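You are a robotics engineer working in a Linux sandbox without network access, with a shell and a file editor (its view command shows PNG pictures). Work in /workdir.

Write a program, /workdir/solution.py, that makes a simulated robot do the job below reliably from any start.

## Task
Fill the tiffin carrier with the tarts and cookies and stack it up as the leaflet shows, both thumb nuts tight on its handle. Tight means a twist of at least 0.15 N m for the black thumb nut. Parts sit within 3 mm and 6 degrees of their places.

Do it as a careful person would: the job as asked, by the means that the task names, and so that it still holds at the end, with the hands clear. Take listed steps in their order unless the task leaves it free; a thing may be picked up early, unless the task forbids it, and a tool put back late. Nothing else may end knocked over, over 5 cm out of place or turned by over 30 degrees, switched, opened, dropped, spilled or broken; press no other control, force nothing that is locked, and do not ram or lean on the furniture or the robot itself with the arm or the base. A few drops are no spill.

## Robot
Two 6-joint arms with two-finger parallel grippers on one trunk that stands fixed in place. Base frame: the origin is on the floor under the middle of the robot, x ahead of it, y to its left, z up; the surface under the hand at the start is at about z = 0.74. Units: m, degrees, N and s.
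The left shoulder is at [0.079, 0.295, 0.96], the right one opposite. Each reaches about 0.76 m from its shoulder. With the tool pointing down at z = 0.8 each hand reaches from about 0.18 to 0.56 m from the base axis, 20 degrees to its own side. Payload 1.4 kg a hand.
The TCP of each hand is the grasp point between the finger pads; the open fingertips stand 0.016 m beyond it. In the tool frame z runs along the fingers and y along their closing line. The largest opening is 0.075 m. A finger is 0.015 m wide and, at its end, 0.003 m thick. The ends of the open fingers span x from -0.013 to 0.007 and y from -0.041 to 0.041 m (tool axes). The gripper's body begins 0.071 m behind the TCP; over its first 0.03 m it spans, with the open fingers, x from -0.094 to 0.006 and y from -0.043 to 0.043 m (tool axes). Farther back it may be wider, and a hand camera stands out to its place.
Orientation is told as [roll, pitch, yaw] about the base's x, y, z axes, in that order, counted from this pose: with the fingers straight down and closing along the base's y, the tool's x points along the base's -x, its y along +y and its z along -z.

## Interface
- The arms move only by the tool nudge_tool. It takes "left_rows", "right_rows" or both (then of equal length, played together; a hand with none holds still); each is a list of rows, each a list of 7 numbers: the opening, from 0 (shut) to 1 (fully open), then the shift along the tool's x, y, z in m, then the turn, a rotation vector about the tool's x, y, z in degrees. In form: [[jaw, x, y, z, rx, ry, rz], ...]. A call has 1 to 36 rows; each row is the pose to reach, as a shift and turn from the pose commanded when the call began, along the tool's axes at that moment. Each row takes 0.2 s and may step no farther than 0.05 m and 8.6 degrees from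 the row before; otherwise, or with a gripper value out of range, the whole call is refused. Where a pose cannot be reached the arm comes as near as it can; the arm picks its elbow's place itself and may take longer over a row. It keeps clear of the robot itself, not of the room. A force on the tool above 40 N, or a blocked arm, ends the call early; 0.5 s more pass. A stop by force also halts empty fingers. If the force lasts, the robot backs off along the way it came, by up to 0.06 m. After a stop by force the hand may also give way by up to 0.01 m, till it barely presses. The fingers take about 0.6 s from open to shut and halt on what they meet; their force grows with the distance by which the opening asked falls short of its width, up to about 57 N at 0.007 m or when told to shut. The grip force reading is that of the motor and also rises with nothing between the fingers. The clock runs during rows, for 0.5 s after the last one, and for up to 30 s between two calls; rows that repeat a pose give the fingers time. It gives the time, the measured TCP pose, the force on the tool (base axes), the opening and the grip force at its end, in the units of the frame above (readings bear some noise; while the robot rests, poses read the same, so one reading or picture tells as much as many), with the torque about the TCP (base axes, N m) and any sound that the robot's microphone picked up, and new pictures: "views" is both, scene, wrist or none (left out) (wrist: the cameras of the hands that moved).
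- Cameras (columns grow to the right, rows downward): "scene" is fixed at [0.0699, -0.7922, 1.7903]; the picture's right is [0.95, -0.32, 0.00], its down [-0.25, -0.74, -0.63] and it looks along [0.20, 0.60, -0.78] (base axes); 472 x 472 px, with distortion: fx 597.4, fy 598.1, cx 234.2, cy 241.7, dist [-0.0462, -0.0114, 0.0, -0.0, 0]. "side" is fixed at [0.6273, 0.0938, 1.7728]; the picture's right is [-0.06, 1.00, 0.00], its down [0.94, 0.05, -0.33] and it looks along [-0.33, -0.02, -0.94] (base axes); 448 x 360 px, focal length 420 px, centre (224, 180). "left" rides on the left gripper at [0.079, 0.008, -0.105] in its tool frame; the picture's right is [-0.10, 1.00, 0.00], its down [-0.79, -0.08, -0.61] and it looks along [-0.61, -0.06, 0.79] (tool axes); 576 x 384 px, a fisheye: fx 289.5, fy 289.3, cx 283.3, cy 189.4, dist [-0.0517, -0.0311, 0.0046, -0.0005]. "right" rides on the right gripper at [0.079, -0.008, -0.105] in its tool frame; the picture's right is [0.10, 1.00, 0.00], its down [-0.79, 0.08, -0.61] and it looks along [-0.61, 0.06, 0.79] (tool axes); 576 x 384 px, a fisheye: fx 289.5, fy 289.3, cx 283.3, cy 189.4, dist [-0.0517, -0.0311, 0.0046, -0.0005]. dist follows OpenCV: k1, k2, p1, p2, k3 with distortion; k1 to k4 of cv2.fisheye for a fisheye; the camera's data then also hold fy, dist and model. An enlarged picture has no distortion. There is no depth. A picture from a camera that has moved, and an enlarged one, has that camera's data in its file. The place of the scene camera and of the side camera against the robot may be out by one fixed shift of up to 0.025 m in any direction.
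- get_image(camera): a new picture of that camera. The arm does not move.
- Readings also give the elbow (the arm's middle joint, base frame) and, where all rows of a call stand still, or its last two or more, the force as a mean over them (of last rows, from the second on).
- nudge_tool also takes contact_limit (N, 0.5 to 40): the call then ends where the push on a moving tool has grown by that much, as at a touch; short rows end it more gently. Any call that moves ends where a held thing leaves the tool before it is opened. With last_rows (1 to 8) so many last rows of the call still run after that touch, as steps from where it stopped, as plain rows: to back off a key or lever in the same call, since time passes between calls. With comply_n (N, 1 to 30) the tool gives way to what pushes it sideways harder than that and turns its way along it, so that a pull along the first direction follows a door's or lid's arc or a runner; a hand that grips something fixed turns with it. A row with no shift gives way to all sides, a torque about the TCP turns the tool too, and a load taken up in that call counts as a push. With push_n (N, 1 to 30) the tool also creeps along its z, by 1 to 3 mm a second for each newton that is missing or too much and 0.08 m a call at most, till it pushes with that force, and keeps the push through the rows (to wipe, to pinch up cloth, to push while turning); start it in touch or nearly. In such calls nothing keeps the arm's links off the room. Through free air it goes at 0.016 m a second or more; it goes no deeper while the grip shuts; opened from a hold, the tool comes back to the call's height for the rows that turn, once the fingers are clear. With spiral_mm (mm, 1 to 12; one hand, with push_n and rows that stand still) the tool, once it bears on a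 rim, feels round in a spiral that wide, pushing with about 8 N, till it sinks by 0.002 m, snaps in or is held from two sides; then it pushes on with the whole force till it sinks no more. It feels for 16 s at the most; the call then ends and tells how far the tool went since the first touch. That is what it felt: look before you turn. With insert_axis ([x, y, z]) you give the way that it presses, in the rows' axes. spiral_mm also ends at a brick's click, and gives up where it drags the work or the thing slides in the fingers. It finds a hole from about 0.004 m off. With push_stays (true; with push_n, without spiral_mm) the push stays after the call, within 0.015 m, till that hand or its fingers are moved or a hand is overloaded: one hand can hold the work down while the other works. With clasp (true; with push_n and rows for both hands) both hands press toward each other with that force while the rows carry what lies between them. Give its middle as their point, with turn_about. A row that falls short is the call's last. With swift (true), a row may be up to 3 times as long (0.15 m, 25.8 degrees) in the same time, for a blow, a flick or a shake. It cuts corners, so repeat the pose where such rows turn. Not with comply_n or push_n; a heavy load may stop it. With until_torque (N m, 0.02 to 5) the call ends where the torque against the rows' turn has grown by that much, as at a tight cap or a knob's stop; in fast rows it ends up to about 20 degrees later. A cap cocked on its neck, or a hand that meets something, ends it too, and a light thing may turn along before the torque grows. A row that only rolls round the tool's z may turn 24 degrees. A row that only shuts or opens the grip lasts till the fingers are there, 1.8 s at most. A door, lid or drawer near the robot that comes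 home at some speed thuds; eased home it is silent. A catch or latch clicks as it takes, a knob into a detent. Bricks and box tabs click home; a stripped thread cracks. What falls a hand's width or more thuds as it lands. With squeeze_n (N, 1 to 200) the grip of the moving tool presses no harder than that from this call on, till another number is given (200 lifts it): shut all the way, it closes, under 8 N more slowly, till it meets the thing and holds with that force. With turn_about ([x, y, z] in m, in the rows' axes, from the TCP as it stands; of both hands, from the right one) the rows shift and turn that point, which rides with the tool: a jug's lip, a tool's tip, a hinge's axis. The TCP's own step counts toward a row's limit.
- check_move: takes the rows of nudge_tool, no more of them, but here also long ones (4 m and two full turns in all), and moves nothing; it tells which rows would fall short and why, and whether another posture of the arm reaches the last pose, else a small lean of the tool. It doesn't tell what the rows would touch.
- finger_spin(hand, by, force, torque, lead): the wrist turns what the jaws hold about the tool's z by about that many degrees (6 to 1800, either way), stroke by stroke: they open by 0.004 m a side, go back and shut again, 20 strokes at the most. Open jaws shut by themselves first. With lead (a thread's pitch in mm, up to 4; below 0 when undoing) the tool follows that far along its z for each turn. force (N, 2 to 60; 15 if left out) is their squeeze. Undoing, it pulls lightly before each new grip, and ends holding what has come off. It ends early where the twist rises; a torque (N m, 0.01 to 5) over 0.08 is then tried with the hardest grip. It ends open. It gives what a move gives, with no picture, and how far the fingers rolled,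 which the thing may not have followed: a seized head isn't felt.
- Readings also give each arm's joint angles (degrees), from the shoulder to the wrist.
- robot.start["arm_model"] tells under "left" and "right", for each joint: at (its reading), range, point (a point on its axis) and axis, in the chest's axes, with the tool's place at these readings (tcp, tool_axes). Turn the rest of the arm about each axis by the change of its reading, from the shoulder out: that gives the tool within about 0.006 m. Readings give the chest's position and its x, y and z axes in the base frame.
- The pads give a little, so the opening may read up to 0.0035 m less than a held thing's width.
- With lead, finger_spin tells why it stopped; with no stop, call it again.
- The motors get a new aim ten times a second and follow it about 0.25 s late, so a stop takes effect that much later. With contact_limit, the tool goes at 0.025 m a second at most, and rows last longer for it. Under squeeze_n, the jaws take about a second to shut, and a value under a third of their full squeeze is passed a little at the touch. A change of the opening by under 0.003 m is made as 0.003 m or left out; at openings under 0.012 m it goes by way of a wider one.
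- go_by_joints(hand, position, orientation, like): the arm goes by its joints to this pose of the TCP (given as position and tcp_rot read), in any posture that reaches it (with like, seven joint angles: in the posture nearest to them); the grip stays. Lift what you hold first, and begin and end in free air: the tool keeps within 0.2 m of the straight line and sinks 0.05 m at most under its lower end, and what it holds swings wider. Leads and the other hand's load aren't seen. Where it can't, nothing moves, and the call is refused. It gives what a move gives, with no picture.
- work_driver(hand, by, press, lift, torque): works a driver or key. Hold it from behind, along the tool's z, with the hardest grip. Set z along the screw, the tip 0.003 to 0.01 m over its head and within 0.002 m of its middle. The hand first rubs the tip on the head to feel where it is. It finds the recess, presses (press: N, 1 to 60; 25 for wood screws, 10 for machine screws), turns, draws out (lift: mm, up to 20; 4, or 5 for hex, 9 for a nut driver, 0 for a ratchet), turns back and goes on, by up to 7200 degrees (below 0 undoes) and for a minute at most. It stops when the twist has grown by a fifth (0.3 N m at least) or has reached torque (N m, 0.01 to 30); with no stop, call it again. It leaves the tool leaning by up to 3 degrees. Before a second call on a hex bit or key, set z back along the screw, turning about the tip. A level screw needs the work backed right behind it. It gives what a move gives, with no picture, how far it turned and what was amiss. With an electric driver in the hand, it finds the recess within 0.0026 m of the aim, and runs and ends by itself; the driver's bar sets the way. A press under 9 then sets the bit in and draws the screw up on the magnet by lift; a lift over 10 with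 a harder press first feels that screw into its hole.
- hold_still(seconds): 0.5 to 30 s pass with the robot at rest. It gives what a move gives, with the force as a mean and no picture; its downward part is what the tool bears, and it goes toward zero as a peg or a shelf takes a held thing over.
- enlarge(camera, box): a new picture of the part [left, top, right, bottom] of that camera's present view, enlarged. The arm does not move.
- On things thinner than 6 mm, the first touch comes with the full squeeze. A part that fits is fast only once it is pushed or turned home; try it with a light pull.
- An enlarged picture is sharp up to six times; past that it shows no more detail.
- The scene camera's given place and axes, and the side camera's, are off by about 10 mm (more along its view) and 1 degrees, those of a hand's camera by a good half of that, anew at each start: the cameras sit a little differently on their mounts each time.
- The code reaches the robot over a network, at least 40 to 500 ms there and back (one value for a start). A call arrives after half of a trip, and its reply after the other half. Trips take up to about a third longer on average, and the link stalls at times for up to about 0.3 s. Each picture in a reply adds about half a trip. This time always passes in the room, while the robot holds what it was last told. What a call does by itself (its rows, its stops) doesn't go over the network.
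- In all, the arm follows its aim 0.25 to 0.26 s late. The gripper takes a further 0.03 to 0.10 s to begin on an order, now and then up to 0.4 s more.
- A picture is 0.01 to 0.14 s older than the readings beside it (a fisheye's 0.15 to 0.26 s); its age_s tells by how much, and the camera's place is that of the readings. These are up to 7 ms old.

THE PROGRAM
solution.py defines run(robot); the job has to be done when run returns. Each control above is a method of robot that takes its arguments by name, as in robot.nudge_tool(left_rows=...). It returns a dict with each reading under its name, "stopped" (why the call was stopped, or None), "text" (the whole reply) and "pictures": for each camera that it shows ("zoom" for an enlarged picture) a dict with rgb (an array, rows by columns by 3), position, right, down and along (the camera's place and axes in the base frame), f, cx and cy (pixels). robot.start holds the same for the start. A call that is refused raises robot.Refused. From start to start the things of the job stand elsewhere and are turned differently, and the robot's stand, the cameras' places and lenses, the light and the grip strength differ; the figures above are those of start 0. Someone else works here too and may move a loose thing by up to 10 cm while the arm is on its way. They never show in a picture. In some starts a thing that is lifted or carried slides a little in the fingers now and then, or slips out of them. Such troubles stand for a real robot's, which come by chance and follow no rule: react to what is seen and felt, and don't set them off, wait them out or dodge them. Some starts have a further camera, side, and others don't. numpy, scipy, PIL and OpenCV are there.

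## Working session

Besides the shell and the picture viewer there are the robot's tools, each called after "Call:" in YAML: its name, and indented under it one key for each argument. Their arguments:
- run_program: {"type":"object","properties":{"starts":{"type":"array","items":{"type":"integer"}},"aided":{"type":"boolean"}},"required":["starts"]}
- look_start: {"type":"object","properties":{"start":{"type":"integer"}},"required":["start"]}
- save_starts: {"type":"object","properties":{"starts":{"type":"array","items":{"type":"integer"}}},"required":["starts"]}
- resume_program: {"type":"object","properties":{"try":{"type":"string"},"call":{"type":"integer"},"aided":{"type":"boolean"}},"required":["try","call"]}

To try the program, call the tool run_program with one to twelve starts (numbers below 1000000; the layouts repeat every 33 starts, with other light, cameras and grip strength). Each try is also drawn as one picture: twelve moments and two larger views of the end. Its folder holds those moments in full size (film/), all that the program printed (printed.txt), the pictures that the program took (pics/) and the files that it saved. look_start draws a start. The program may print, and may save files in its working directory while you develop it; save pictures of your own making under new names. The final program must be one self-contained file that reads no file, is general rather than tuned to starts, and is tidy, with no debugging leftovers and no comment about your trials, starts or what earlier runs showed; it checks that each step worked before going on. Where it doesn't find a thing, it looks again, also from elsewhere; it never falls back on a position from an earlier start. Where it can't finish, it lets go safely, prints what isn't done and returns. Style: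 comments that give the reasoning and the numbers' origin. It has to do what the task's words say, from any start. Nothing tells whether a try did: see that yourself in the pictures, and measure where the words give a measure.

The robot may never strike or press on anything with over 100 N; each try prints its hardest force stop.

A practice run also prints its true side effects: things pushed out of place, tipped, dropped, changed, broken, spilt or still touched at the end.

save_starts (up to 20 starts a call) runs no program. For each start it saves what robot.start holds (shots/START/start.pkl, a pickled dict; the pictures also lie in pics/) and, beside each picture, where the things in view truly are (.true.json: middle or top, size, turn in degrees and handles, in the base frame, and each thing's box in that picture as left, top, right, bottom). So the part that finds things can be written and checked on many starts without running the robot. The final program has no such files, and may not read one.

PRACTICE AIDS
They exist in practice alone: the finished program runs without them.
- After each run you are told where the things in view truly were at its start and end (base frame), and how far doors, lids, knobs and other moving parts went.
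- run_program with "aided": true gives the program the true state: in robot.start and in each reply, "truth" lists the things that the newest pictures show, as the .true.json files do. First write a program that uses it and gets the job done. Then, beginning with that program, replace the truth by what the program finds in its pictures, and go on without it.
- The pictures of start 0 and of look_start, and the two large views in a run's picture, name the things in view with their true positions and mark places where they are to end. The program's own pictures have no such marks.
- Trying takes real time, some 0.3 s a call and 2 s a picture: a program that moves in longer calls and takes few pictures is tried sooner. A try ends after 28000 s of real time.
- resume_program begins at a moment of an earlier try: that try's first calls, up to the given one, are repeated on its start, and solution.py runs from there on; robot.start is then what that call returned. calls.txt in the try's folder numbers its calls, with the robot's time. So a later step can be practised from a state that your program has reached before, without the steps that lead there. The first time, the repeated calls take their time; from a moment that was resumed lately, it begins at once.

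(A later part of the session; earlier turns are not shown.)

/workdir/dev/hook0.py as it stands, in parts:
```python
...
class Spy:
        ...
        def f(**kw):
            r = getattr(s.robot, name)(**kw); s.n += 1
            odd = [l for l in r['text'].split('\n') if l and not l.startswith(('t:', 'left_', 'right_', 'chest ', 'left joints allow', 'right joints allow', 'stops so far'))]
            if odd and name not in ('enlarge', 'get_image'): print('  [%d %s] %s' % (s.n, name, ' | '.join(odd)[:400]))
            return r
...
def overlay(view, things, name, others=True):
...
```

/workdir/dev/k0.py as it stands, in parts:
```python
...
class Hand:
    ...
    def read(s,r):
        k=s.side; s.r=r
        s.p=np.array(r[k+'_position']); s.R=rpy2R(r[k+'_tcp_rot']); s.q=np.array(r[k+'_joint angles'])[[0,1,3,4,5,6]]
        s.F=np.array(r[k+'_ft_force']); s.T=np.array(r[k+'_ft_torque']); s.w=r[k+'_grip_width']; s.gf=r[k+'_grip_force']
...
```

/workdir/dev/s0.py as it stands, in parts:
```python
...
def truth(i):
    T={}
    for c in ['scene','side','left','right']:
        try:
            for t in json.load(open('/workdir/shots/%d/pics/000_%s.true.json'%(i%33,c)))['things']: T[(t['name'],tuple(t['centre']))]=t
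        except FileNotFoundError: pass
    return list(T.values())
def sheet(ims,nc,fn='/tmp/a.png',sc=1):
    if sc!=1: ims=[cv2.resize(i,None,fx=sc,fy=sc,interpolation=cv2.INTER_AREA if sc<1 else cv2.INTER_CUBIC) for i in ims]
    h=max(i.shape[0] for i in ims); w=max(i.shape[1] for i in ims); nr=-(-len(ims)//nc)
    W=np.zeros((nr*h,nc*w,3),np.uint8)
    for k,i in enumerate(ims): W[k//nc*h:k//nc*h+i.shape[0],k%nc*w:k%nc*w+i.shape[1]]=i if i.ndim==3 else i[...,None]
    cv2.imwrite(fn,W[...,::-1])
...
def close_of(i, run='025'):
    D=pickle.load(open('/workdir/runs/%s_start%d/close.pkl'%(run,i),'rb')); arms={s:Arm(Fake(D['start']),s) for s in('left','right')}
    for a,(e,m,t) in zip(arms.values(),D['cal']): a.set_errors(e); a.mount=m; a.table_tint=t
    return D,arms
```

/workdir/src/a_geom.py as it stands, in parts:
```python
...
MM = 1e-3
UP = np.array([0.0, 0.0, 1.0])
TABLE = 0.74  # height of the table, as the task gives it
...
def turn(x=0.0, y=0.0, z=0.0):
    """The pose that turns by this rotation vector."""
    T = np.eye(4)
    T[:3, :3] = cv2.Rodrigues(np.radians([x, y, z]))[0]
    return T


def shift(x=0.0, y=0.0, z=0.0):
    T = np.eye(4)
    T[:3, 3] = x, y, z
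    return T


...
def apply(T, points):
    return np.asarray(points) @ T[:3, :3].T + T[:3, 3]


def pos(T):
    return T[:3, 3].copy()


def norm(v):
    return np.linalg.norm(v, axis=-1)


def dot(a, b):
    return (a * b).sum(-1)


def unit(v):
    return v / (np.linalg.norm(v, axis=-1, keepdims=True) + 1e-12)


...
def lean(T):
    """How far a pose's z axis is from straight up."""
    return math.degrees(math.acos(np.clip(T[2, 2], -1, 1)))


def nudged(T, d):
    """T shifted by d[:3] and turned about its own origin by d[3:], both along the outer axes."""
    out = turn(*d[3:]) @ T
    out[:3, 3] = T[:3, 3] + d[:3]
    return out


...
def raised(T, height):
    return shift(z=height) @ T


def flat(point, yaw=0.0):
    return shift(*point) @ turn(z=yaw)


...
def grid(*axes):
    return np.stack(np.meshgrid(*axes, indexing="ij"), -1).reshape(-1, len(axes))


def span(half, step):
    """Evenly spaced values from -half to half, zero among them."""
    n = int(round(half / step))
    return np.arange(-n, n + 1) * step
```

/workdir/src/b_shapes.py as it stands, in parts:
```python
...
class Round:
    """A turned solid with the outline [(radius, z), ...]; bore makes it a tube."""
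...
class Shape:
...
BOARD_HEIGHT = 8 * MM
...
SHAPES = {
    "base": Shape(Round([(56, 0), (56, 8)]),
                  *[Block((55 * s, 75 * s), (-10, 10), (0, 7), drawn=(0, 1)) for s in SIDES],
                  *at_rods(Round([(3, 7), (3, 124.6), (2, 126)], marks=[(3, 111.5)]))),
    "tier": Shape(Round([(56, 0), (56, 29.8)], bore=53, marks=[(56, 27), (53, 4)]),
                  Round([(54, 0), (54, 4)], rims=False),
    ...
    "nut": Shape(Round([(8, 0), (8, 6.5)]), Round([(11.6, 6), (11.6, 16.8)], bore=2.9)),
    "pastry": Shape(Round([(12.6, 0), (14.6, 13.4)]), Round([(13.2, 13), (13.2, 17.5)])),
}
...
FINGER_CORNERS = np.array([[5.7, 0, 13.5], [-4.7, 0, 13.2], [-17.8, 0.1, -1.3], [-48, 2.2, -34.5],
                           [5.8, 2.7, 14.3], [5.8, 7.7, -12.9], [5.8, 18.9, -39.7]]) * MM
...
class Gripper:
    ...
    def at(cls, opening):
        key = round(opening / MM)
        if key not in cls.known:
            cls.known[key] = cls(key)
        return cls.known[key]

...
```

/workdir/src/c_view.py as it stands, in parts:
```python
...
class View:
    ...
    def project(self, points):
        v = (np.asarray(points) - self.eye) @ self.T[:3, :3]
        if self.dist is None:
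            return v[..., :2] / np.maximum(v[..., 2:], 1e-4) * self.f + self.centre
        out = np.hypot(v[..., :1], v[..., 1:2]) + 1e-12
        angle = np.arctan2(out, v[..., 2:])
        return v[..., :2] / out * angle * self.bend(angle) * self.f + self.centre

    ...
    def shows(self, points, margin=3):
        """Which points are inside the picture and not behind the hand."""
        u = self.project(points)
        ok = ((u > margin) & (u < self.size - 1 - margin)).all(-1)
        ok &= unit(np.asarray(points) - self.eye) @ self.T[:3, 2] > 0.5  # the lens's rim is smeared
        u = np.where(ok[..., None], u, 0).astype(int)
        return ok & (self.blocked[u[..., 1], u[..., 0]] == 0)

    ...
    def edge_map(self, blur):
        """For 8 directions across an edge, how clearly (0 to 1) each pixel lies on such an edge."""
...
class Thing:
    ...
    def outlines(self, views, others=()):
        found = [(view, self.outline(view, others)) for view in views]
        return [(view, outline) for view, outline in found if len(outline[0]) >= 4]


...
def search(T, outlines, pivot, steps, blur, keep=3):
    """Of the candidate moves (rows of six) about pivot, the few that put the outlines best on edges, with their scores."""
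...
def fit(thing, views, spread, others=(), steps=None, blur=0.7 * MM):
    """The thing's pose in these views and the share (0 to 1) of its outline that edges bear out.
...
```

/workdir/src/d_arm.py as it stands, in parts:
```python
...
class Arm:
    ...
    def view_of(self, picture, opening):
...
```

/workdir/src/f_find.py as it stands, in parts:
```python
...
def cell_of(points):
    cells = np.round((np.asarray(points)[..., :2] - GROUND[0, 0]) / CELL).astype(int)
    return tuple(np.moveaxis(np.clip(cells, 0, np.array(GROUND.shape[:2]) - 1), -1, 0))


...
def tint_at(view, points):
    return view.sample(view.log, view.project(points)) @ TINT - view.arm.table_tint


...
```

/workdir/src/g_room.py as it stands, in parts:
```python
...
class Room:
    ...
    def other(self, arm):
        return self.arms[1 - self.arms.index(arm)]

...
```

View /tmp/a.png

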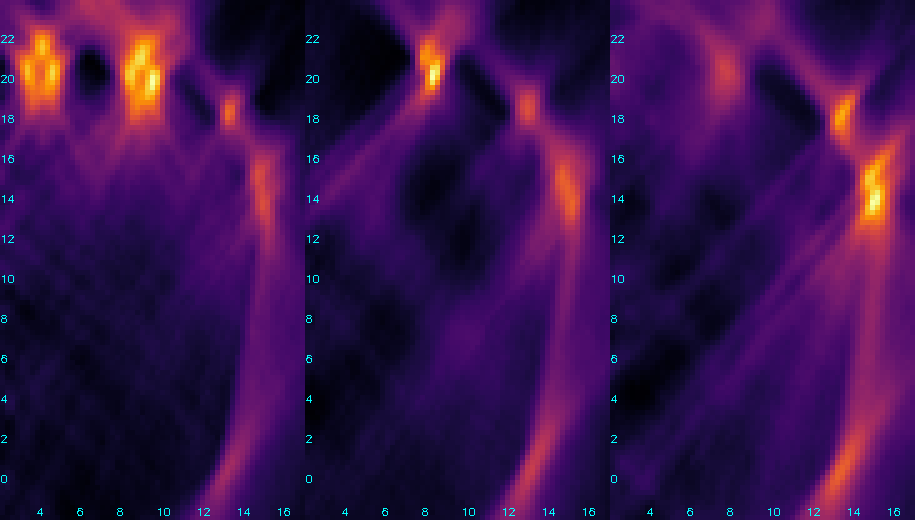

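```bash
cd /workdir; python - <<'EOF'
s=open('src/b_shapes.py').read()
s=s.replace('''"pastry": Shape(Round([(12.6, 0), (14.6, 13.4)]), Round([(13.2, 13), (13.2, 17.5)])),''','''"pastry": Shape(Round([(13.1, 0), (15, 13.7), (13.2, 18.2), (8.4, 20.2)])),''')
open('src/b_shapes.py','w').write(s)
s=open('src/f_find.py').read()
s+='''def resting(thing, floor):
    """The thing, let down or raised till it touches this floor."""
    balls = thing.balls()
    return thing.at(raised(thing.T, floor - (balls[:, 2] - balls[:, 3]).min()))


def surface_tint(thing, views, radius, z, outward):
    """The tint of a round thing on a circle of its surface, whose normal there is outward (radial, axial)."""
    a = np.arange(32) * np.pi / 16
    points, normals = np.c_[radius * np.cos(a), radius * np.sin(a), z + 0 * a] * MM, np.c_[np.outer(np.cos(a), outward[0]), np.outer(np.sin(a), outward[0]), outward[1] + 0 * a]
    points, normals = apply(thing.T, points), unit(normals) @ thing.T[:3, :3].T
    tints = np.concatenate([tint_at(v, points)[v.shows(points) & (dot(normals, unit(v.eye - points)) > 0.3)] for v in views])
    return np.median(tints, 0) if len(tints) > 2 else None


def examine(thing, views, floor):
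    """How a small part near thing's place lies: upright, leaning on something, on its side or upside down."""
    tries, middle = [], thing.middle
    for tilt, ways in ((0, 1), (26, 8), (82, 16), (155, 6), (180, 1)):
        for yaw in np.arange(ways) * 360 / ways:
            guess = resting(thing.at(flat(middle, yaw) @ turn(y=tilt) @ shift(*-thing.shape.middle)), floor)
            steps = grid(span(10 * MM, MM), span(10 * MM, MM), span(4 * MM, 4 * MM), [0], [0], [0])
            tries += [(score, guess.at(nudged(guess.T, d)), tilt) for d, score in search(guess.T, guess.outlines(views), middle, steps, 0.7 * MM, keep=1)]
    fits = []
    for _, guess, tilt in sorted(tries, key=lambda t: -t[0] - (t[2] in (0, 180)))[:8]:
        T, support = fit(guess, views, [4 * MM] * 3 + [8, 8, 8])
        fits.append((support, guess.at(T)))
    return sorted(fits, key=lambda f: -f[0])


'''
open('src/f_find.py','w').write(s)
EOF
cat > /tmp/t.py <<'EOF'
exec(open('/workdir/dev/s0.py').read())
import collections; C=collections.defaultdict(list); ims=[]; ok=[]
for i in(0,2,5,7,11,22,17,19):
    D,arms=close_of(i); T=truth(i)
    for side,p,w,name,P,d in D['close']:
        q=min(T,key=lambda q:norm(pos(P)[:2]-q['centre'][:2])); z=round(q['centre'][2]*1000); real=norm(pos(P)[:2]-q['centre'][:2])<.015
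        v=arms[side].view_of(p,w); t=Thing(name,'nut' if name=='nut' else 'pastry',P); t0=time.time()
        F=examine(t,[v],TABLE+(BOARD_HEIGHT if D['board'][cell_of(pos(P))] else 0)); s,b=F[0]
        rival=max([f for f,o in F if o.T[:3,2]@b.T[:3,2]<.8],default=0)
        if real and z in(751,759) and lean(b.T)<12 and s-rival>.08: ok.append(np.r_[s,rival,lean(b.T),(b.T[2,3]*1000-z+10.5)]); 
        elif name=='nut' and lean(b.T)<12 and s>.4: C['nutfit'].append([s,rival,lean(b.T),b.T[2,3]*1000-740])
        else: 
            print(i,name[:4],'real' if real else 'false',z,'%.2f rival %.2f lean %.0f z %.0f'%(s,rival,lean(b.T),b.middle[2]*1000)); ims.append(cv2.resize(overlay(v,[b],'/../../../tmp/x'),(260,260),interpolation=cv2.INTER_AREA))
        if real:
            for k,a in(('cup',(14.1,7,(1,-.14))),('top',(11,19.2,(.4,1))),('bot',(8,0,(0,-1)))):
                x=surface_tint(b,[v],*a)
                if x is not None: C[q['name'][:4],k].append(x)
print(time.time()-t0,len(ok),np.percentile(ok,[0,10,50,90,100],axis=0))
for k in sorted(C,key=str): v=np.array(C[k]); print(k,len(v),np.median(v,0),v.min(0),v.max(0))
sheet(ims,6)
EOF
python /tmp/t.py 2>&1 | grep -v WARN
```

```text
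0 choc real 754 0.80 rival 0.58 lean 80 z 755
0 cash real 751 0.71 rival 0.65 lean 0 z 751
0 cash real 751 0.69 rival 0.62 lean 1 z 750
0 cash real 751 0.69 rival 0.62 lean 1 z 752
0 cash real 751 0.71 rival 0.68 lean 0 z 750
0 nut false 751 0.53 rival 0.41 lean 147 z 747
2 cash real 751 0.68 rival 0.62 lean 1 z 751
2 pine real 754 0.63 rival 0.61 lean 82 z 753
2 cash real 759 0.63 rival 0.58 lean 1 z 759
2 choc false 755 0.26 rival 0.22 lean 150 z 754
5 pine real 751 0.71 rival 0.44 lean 179 z 754
5 cash real 751 0.67 rival 0.59 lean 1 z 753
5 choc real 755 0.77 rival 0.59 lean 25 z 755
5 cash real 759 0.60 rival 0.60 lean 178 z 759
5 cash real 755 0.65 rival 0.45 lean 25 z 762
5 cash false 755 0.31 rival 0.18 lean 32 z 758
7 pine real 751 0.06 rival 0.06 lean 84 z 758
7 cash real 751 0.62 rival 0.56 lean 0 z 753
7 cash real 751 0.39 rival 0.33 lean 3 z 749
7 pine real 759 0.60 rival 0.54 lean 1 z 760
7 cash real 759 0.60 rival 0.59 lean 177 z 759
7 choc real 754 0.77 rival 0.67 lean 80 z 757
7 cash real 759 0.55 rival 0.54 lean 154 z 758
11 choc real 751 0.74 rival 0.38 lean 178 z 751
11 cash real 751 0.61 rival 0.58 lean 1 z 750
11 choc real 755 0.72 rival 0.51 lean 21 z 754
11 cash real 751 0.32 rival 0.26 lean 162 z 753
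11 nut false 751 0.22 rival 0.22 lean 3 z 752
11 pine real 751 0.65 rival 0.59 lean 2 z 753
22 choc real 751 0.48 rival 0.42 lean 3 z 753
22 cash real 754 0.73 rival 0.55 lean 80 z 755
22 cash real 759 0.64 rival 0.60 lean 176 z 758
22 cash real 751 0.67 rival 0.63 lean 2 z 753
22 cash false 755 0.13 rival 0.11 lean 155 z 758
22 cash false 755 0.17 rival 0.16 lean 151 z 758
22 cash false 755 0.21 rival 0.19 lean 82 z 749
17 pine real 754 0.19 rival 0.18 lean 154 z 759
17 cash real 751 0.71 rival 0.64 lean 1 z 754
17 cash real 756 0.59 rival 0.45 lean 31 z 758
19 cash real 751 0.69 rival 0.64 lean 0 z 749
19 pine real 756 0.65 rival 0.45 lean 30 z 754
0.2792794704437256 61 [[ 0.6   0.45  0.03 -3.65]
 [ 0.63  0.47  0.27 -1.89]
 [ 0.71  0.58  0.75  0.31]
 [ 0.81  0.65  1.36  3.69]
 [ 0.84  0.68  2.2   7.52]]
('bake', 'bot') 2 [ 0.18 -0.63  0.07] [ 0.11 -0.92 -0.02] [ 0.25 -0.34  0.17]
('bake', 'cup') 21 [ 0.16 -0.89 -0.49] [-0.01 -1.03 -0.96] [0.18 0.   0.31]
('bake', 'top') 28 [ 0.24 -0.64 -0.  ] [ 0.06 -0.67 -0.48] [ 0.28 -0.54  0.28]
('cash', 'bot') 5 [ 0.33 -0.42 -0.05] [ 0.01 -0.5  -0.53] [ 0.35  0.04 -0.02]
('cash', 'cup') 24 [ 0.85 -0.02 -0.86] [ 0.64 -0.19 -1.38] [ 1.05  0.01 -0.57]
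('cash', 'top') 27 [ 0.36 -0.49 -0.23] [ 0.32 -0.53 -0.63] [ 0.38 -0.42  0.05]
('choc', 'bot') 3 [ 0.3  -0.14 -1.29] [ 0.3  -0.14 -1.29] [ 0.35 -0.13 -0.55]
('choc', 'cup') 22 [ 0.26 -0.1  -1.12] [ 0.21 -0.16 -1.44] [ 0.35 -0.07 -0.64]
('choc', 'top') 29 [ 0.25 -0.12 -0.75] [ 0.21 -0.14 -1.04] [ 0.28 -0.07 -0.56]
nutfit 14 [0.73 0.5  1.42 5.28] [0.56 0.36 0.46 3.28] [0.77 0.56 2.73 8.47]
```

View /tmp/a.png

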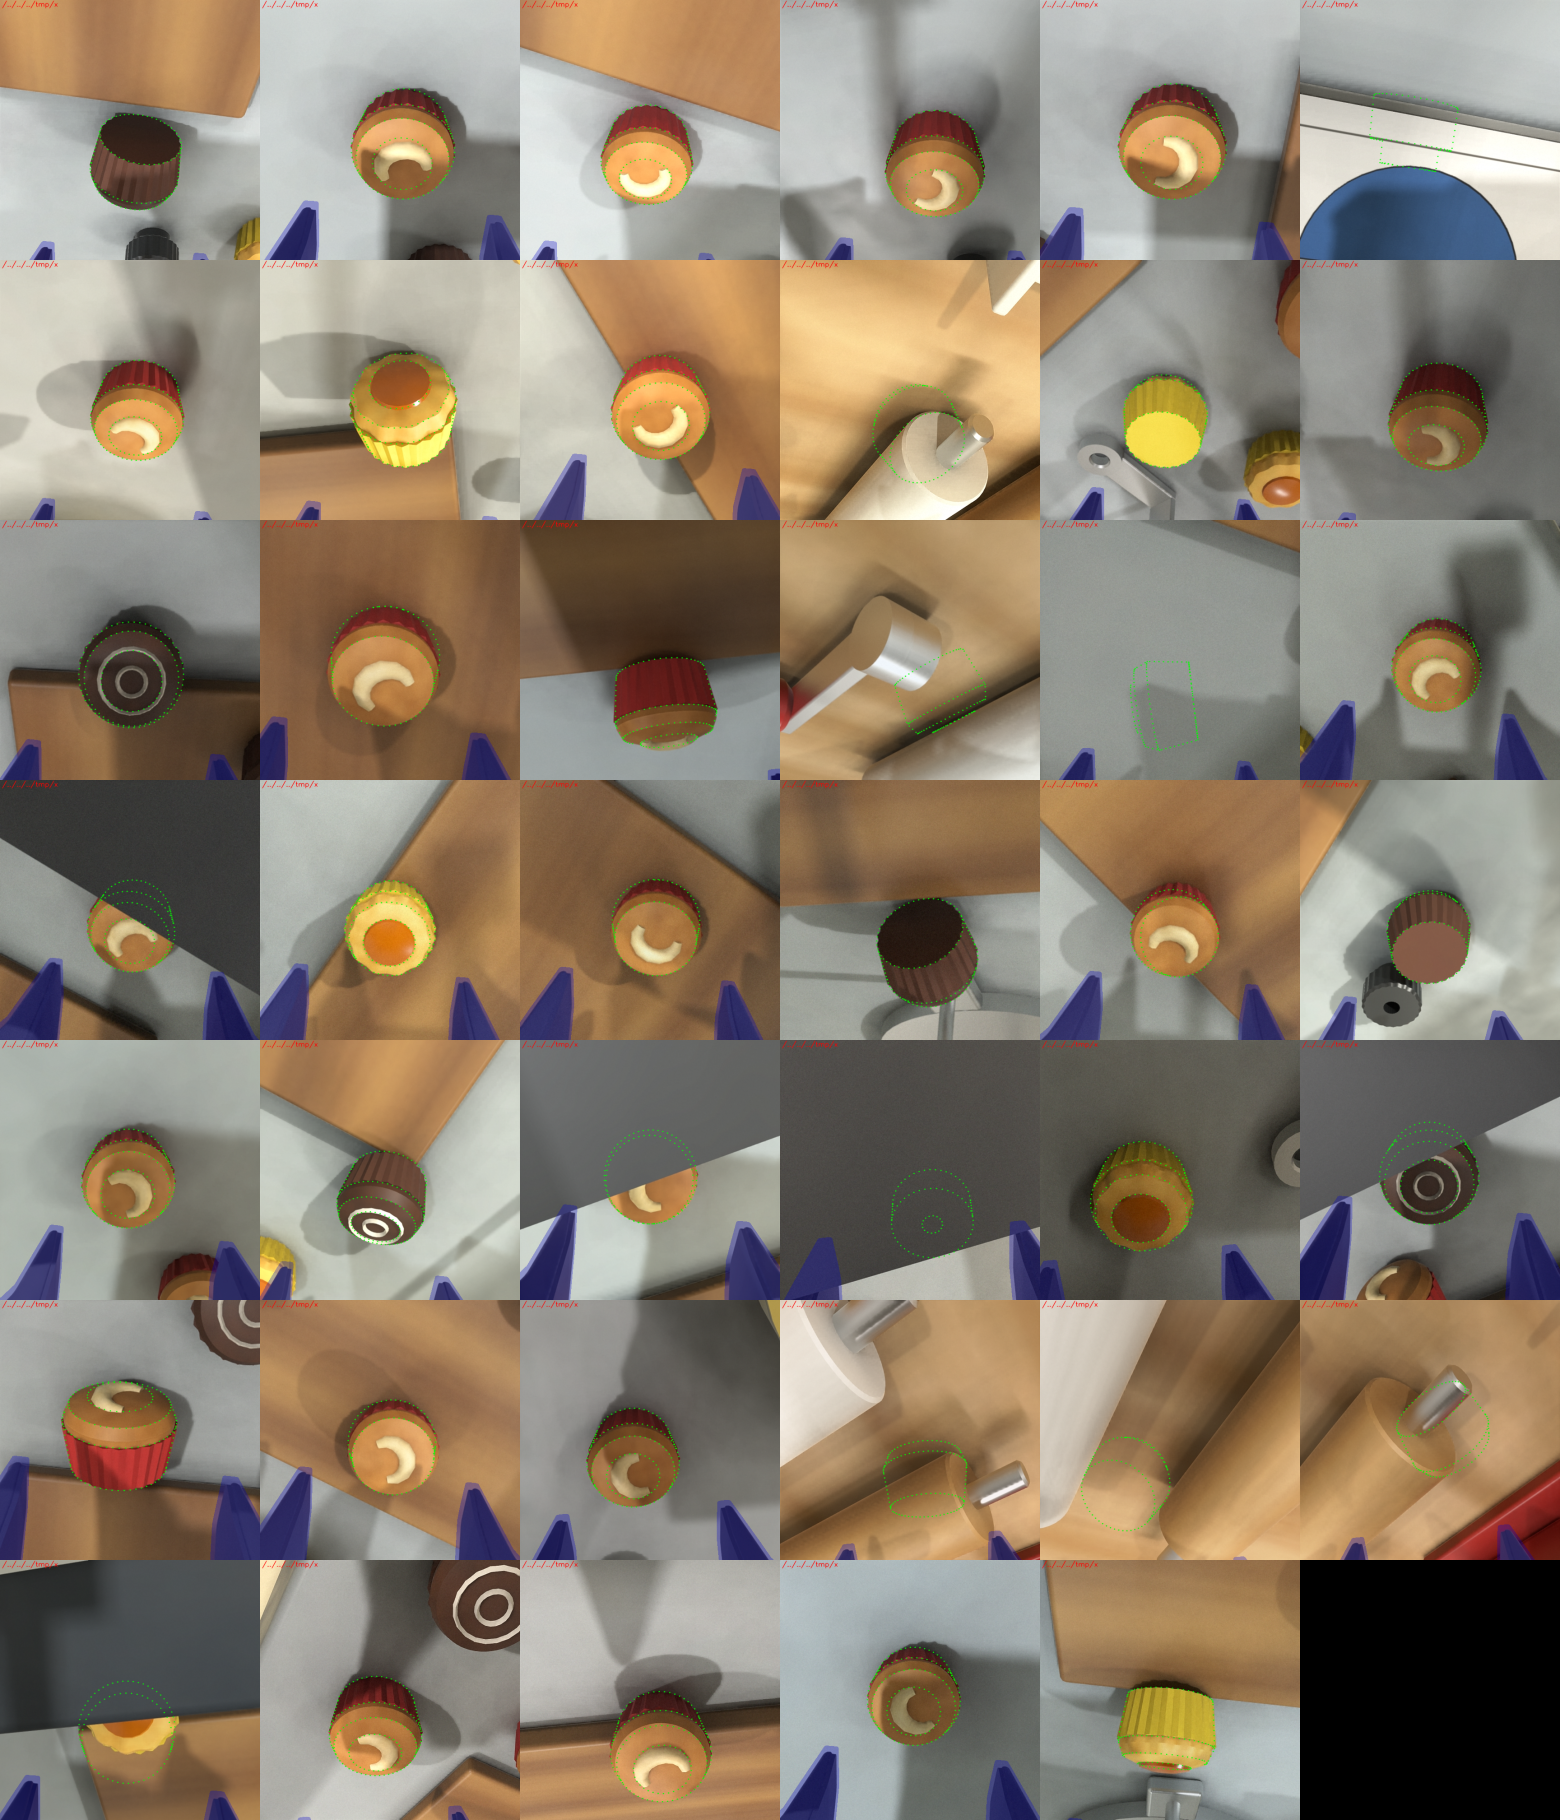

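```bash
cd /workdir
python - <<'EOF'
s=open('src/f_find.py').read()
s=s[:s.index('def surface_tint')]
s+='''# Circles on a small part (radius, z, and the surface's normal there, outward and upward) and each
# kind's hue on them: its underside, its wall, the rim of its top and the middle of its top.
PATCHES = (7, 0, 0, -1), (13.9, 7, 1, -0.14), (11, 19, 0.4, 1), (1.5, 20.3, 0, 1)
HUES = {"pineapple": ((0.15, -0.9), (0.15, -0.9), (0.24, -0.64), (0.6, -0.75)), "chocolate": ((0.27, -0.11),) * 4,
        "cashew": ((0.85, -0.03), (0.85, -0.03), (0.36, -0.49), (0.36, -0.49)), "nut": ((0.0, 0.0),) * 4}


def likeness(thing, views):
    """How unlike its best name the thing's colours are (0 is a match, 0.5 another colour), and that name."""
    a = np.arange(32) * np.pi / 16
    out, misfits = np.c_[np.cos(a), np.sin(a), 0 * a], {name: [] for name in HUES if (name == "nut") == (thing.kind == "nut")}
    scale = thing.shape.high / SHAPES["pastry"].high
    for k, (radius, z, outward, upward) in enumerate(PATCHES):
        points, normals = apply(thing.T, (radius * out + z * UP) * scale * MM), unit(outward * out + upward * UP) @ thing.T[:3, :3].T
        hues = np.concatenate([tint_at(v, points)[v.shows(points) & (dot(normals, unit(v.eye - points)) > 0.3), :2] for v in views])
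        for name in misfits if len(hues) > 3 else ():
            misfits[name].append(norm(np.median(hues, 0) - HUES[name][k]) / (norm(HUES[name][k]) + 0.3))
    return min((np.mean(found or 1.0), name) for name, found in misfits.items())


def examine(thing, views, floor, others=()):
    """How a small part near thing's place lies: upright, leaning, on its side or upside down.

    Gives the part as seen, a score (0.6 for a true part, under 0.3 for anything else) and its lead over any other way up.
    """
    tries, middle = [], thing.middle
    steps = grid(span(12 * MM, MM), span(12 * MM, MM), span(4 * MM, 4 * MM), [0], [0], [0])
    for tilt, ways in ((0, 1), (26, 8), (82, 16), (155, 6), (180, 1)):
        for yaw in np.arange(ways) * 360 / ways:
            guess = resting(thing.at(flat(middle, yaw) @ turn(y=tilt) @ shift(*-thing.shape.middle)), floor)
            for d, score in search(guess.T, guess.outlines(views, others), middle, steps, 0.7 * MM, keep=1):
                guess = guess.at(nudged(guess.T, d))
                tries.append((score + (tilt in (0, 180)) - 0.3 * likeness(guess, views)[0], guess))
    fits = []
    for _, guess in sorted(tries, key=lambda t: -t[0])[:9]:
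        guess.T, support = fit(guess, views, [4 * MM] * 3 + [8] * 3, others)
        misfit, guess.name = likeness(guess, views)
        fits.append((support - 0.6 * misfit, guess))
    score, best = max(fits, key=lambda f: f[0])
    return best, score, score - max([s for s, other in fits if other.T[:3, 2] @ best.T[:3, 2] < 0.8], default=0.0)


'''
open('src/f_find.py','w').write(s)
EOF
cat > /tmp/t.py <<'EOF'
exec(open('/workdir/dev/s0.py').read())
import collections; C=collections.defaultdict(list); ok=[]; acc=[]
rs,zs=np.arange(2,14.1,.25),np.arange(-2,22,.25); a_=np.arange(48)*2*np.pi/48
for i in(0,2,5,7,11,22,17,19):
    D,arms=close_of(i); T=truth(i)
    for side,p,w,name,P,d in D['close']:
        q=min(T,key=lambda q:norm(pos(P)[:2]-q['centre'][:2])); z=round(q['centre'][2]*1000); real=norm(pos(P)[:2]-q['centre'][:2])<.015
        v=arms[side].view_of(p,w); t=Thing(name,'nut' if name=='nut' else 'pastry',P)
        b,s,lead=examine(t,[v],TABLE+(BOARD_HEIGHT if D['board'][cell_of(pos(P))] else 0))
        if real and z in(751,759) and lean(b.T)<12 and lead>.08 and b.name[:4] in q['name'] and s>.45: ok.append([s,lead,likeness(b,[v])[0]]); 
        elif name=='nut' and lean(b.T)<12 and s>.4: 
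            C['nutfit'].append([s,lead,lean(b.T),b.T[2,3]*1000-740]); t.T=flat([*pos(b.T)[:2],TABLE])
            t.T,s=fit(t,[v],[.005,.005,.0001,.3,.3,1],steps=grid(span(.008,.001),span(.008,.001),[0],[0],[0],[0]))
            out=np.c_[np.cos(a_),np.sin(a_),0*a_]; X=pos(t.T)+rs[None,:,None,None]*MM*out+zs[:,None,None,None]*MM*UP
            u=v.project(X); tg=v.project(X+np.cross(UP,out)*1e-4)-u; k=np.round(np.arctan2(tg[...,0],-tg[...,1])*8/np.pi).astype(int)%8; u=np.clip(u+.5,0,575).astype(int)
            acc.append(v.edge_map(1.0)[k,u[...,1],u[...,0]].mean(-1))
        else: print(i,b.name[:4],q['name'][:4] if real else 'false',z,'%.2f lead %.2f lean %.0f'%(s,lead,lean(b.T)),end=' | ')
        if real and lean(b.T)<12 and s>.4: C[b.name].append(tint_at(v,apply(b.T,[[0,0,.0203]]))[0])
print('\n',len(ok),np.percentile(ok,[0,10,50,90,100],axis=0).T)
for k in sorted(C,key=str): v=np.array(C[k]); print(k,len(v),np.median(v,0),v.min(0),v.max(0))
m=np.mean(acc,0); mx=(m==cv2.dilate(m,np.ones((7,5)))); print([(float(rs[j]),float(zs[k]),round(float(m[k,j]),2)) for k,j in sorted(np.argwhere(mx).tolist(),key=lambda x:-m[x[0],x[1]])[:7]])
EOF
python /tmp/t.py 2>&1 | grep -v WARN
```

```text
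0 choc choc 754 0.73 lead 0.21 lean 80 | 0 pine bake 759 0.50 lead 0.08 lean 0 | 0 nut false 751 0.43 lead 0.09 lean 147 | 2 pine bake 754 0.55 lead 0.06 lean 82 | 2 choc false 755 0.04 lead 0.00 lean 26 | 5 pine bake 751 0.66 lead 0.29 lean 179 | 5 choc choc 755 0.73 lead 0.19 lean 25 | 5 cash cash 755 0.60 lead 0.35 lean 25 | 5 choc false 755 0.10 lead 0.12 lean 32 | 7 choc bake 751 -0.23 lead 0.01 lean 155 | 7 cash cash 751 0.37 lead 0.24 lean 3 | 7 pine bake 759 0.37 lead 0.01 lean 156 | 7 choc choc 754 0.71 lead 0.10 lean 80 | 11 nut false 751 0.41 lead 0.03 lean 31 | 11 choc choc 751 0.67 lead 0.37 lean 178 | 11 choc choc 755 0.68 lead 0.21 lean 21 | 11 cash cash 751 0.20 lead 0.15 lean 3 | 11 nut false 751 0.17 lead 0.01 lean 83 | 22 cash cash 754 0.68 lead 0.36 lean 80 | 22 cash false 755 0.03 lead 0.08 lean 26 | 22 choc false 755 0.17 lead 0.17 lean 72 | 22 choc false 755 0.03 lead 0.00 lean 157 | 17 cash bake 754 -0.04 lead 0.01 lean 25 | 17 cash cash 756 0.52 lead 0.22 lean 31 | 19 pine bake 759 0.47 lead 0.03 lean 1 | 19 pine bake 759 0.49 lead 0.06 lean 0 | 19 pine bake 756 0.61 lead 0.21 lean 30 | 
 76 [[0.46 0.56 0.67 0.78 0.82]
 [0.1  0.13 0.2  0.29 0.36]
 [0.01 0.03 0.05 0.11 0.29]]
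cashew 27 [ 0.36 -0.48 -0.17] [ 0.17 -0.56 -0.71] [ 0.39 -0.28  0.1 ]
chocolate 27 [ 0.27 -0.12 -0.76] [ 0.17 -0.16 -1.11] [ 0.3  -0.04 -0.43]
nutfit 13 [0.69 0.22 1.52 5.4 ] [0.53 0.05 0.57 3.41] [0.73 0.27 2.73 8.47]
pineapple 25 [ 0.55 -0.81 -0.5 ] [ 0.33 -1.74 -1.04] [ 0.62 -0.2   0.05]
[(3.25, 17.0, 0.42), (11.75, 17.0, 0.4), (12.75, 16.0, 0.31), (11.0, 18.5, 0.26), (10.5, 2.75, 0.26), (12.0, 6.75, 0.25), (12.0, 4.75, 0.25)]
```

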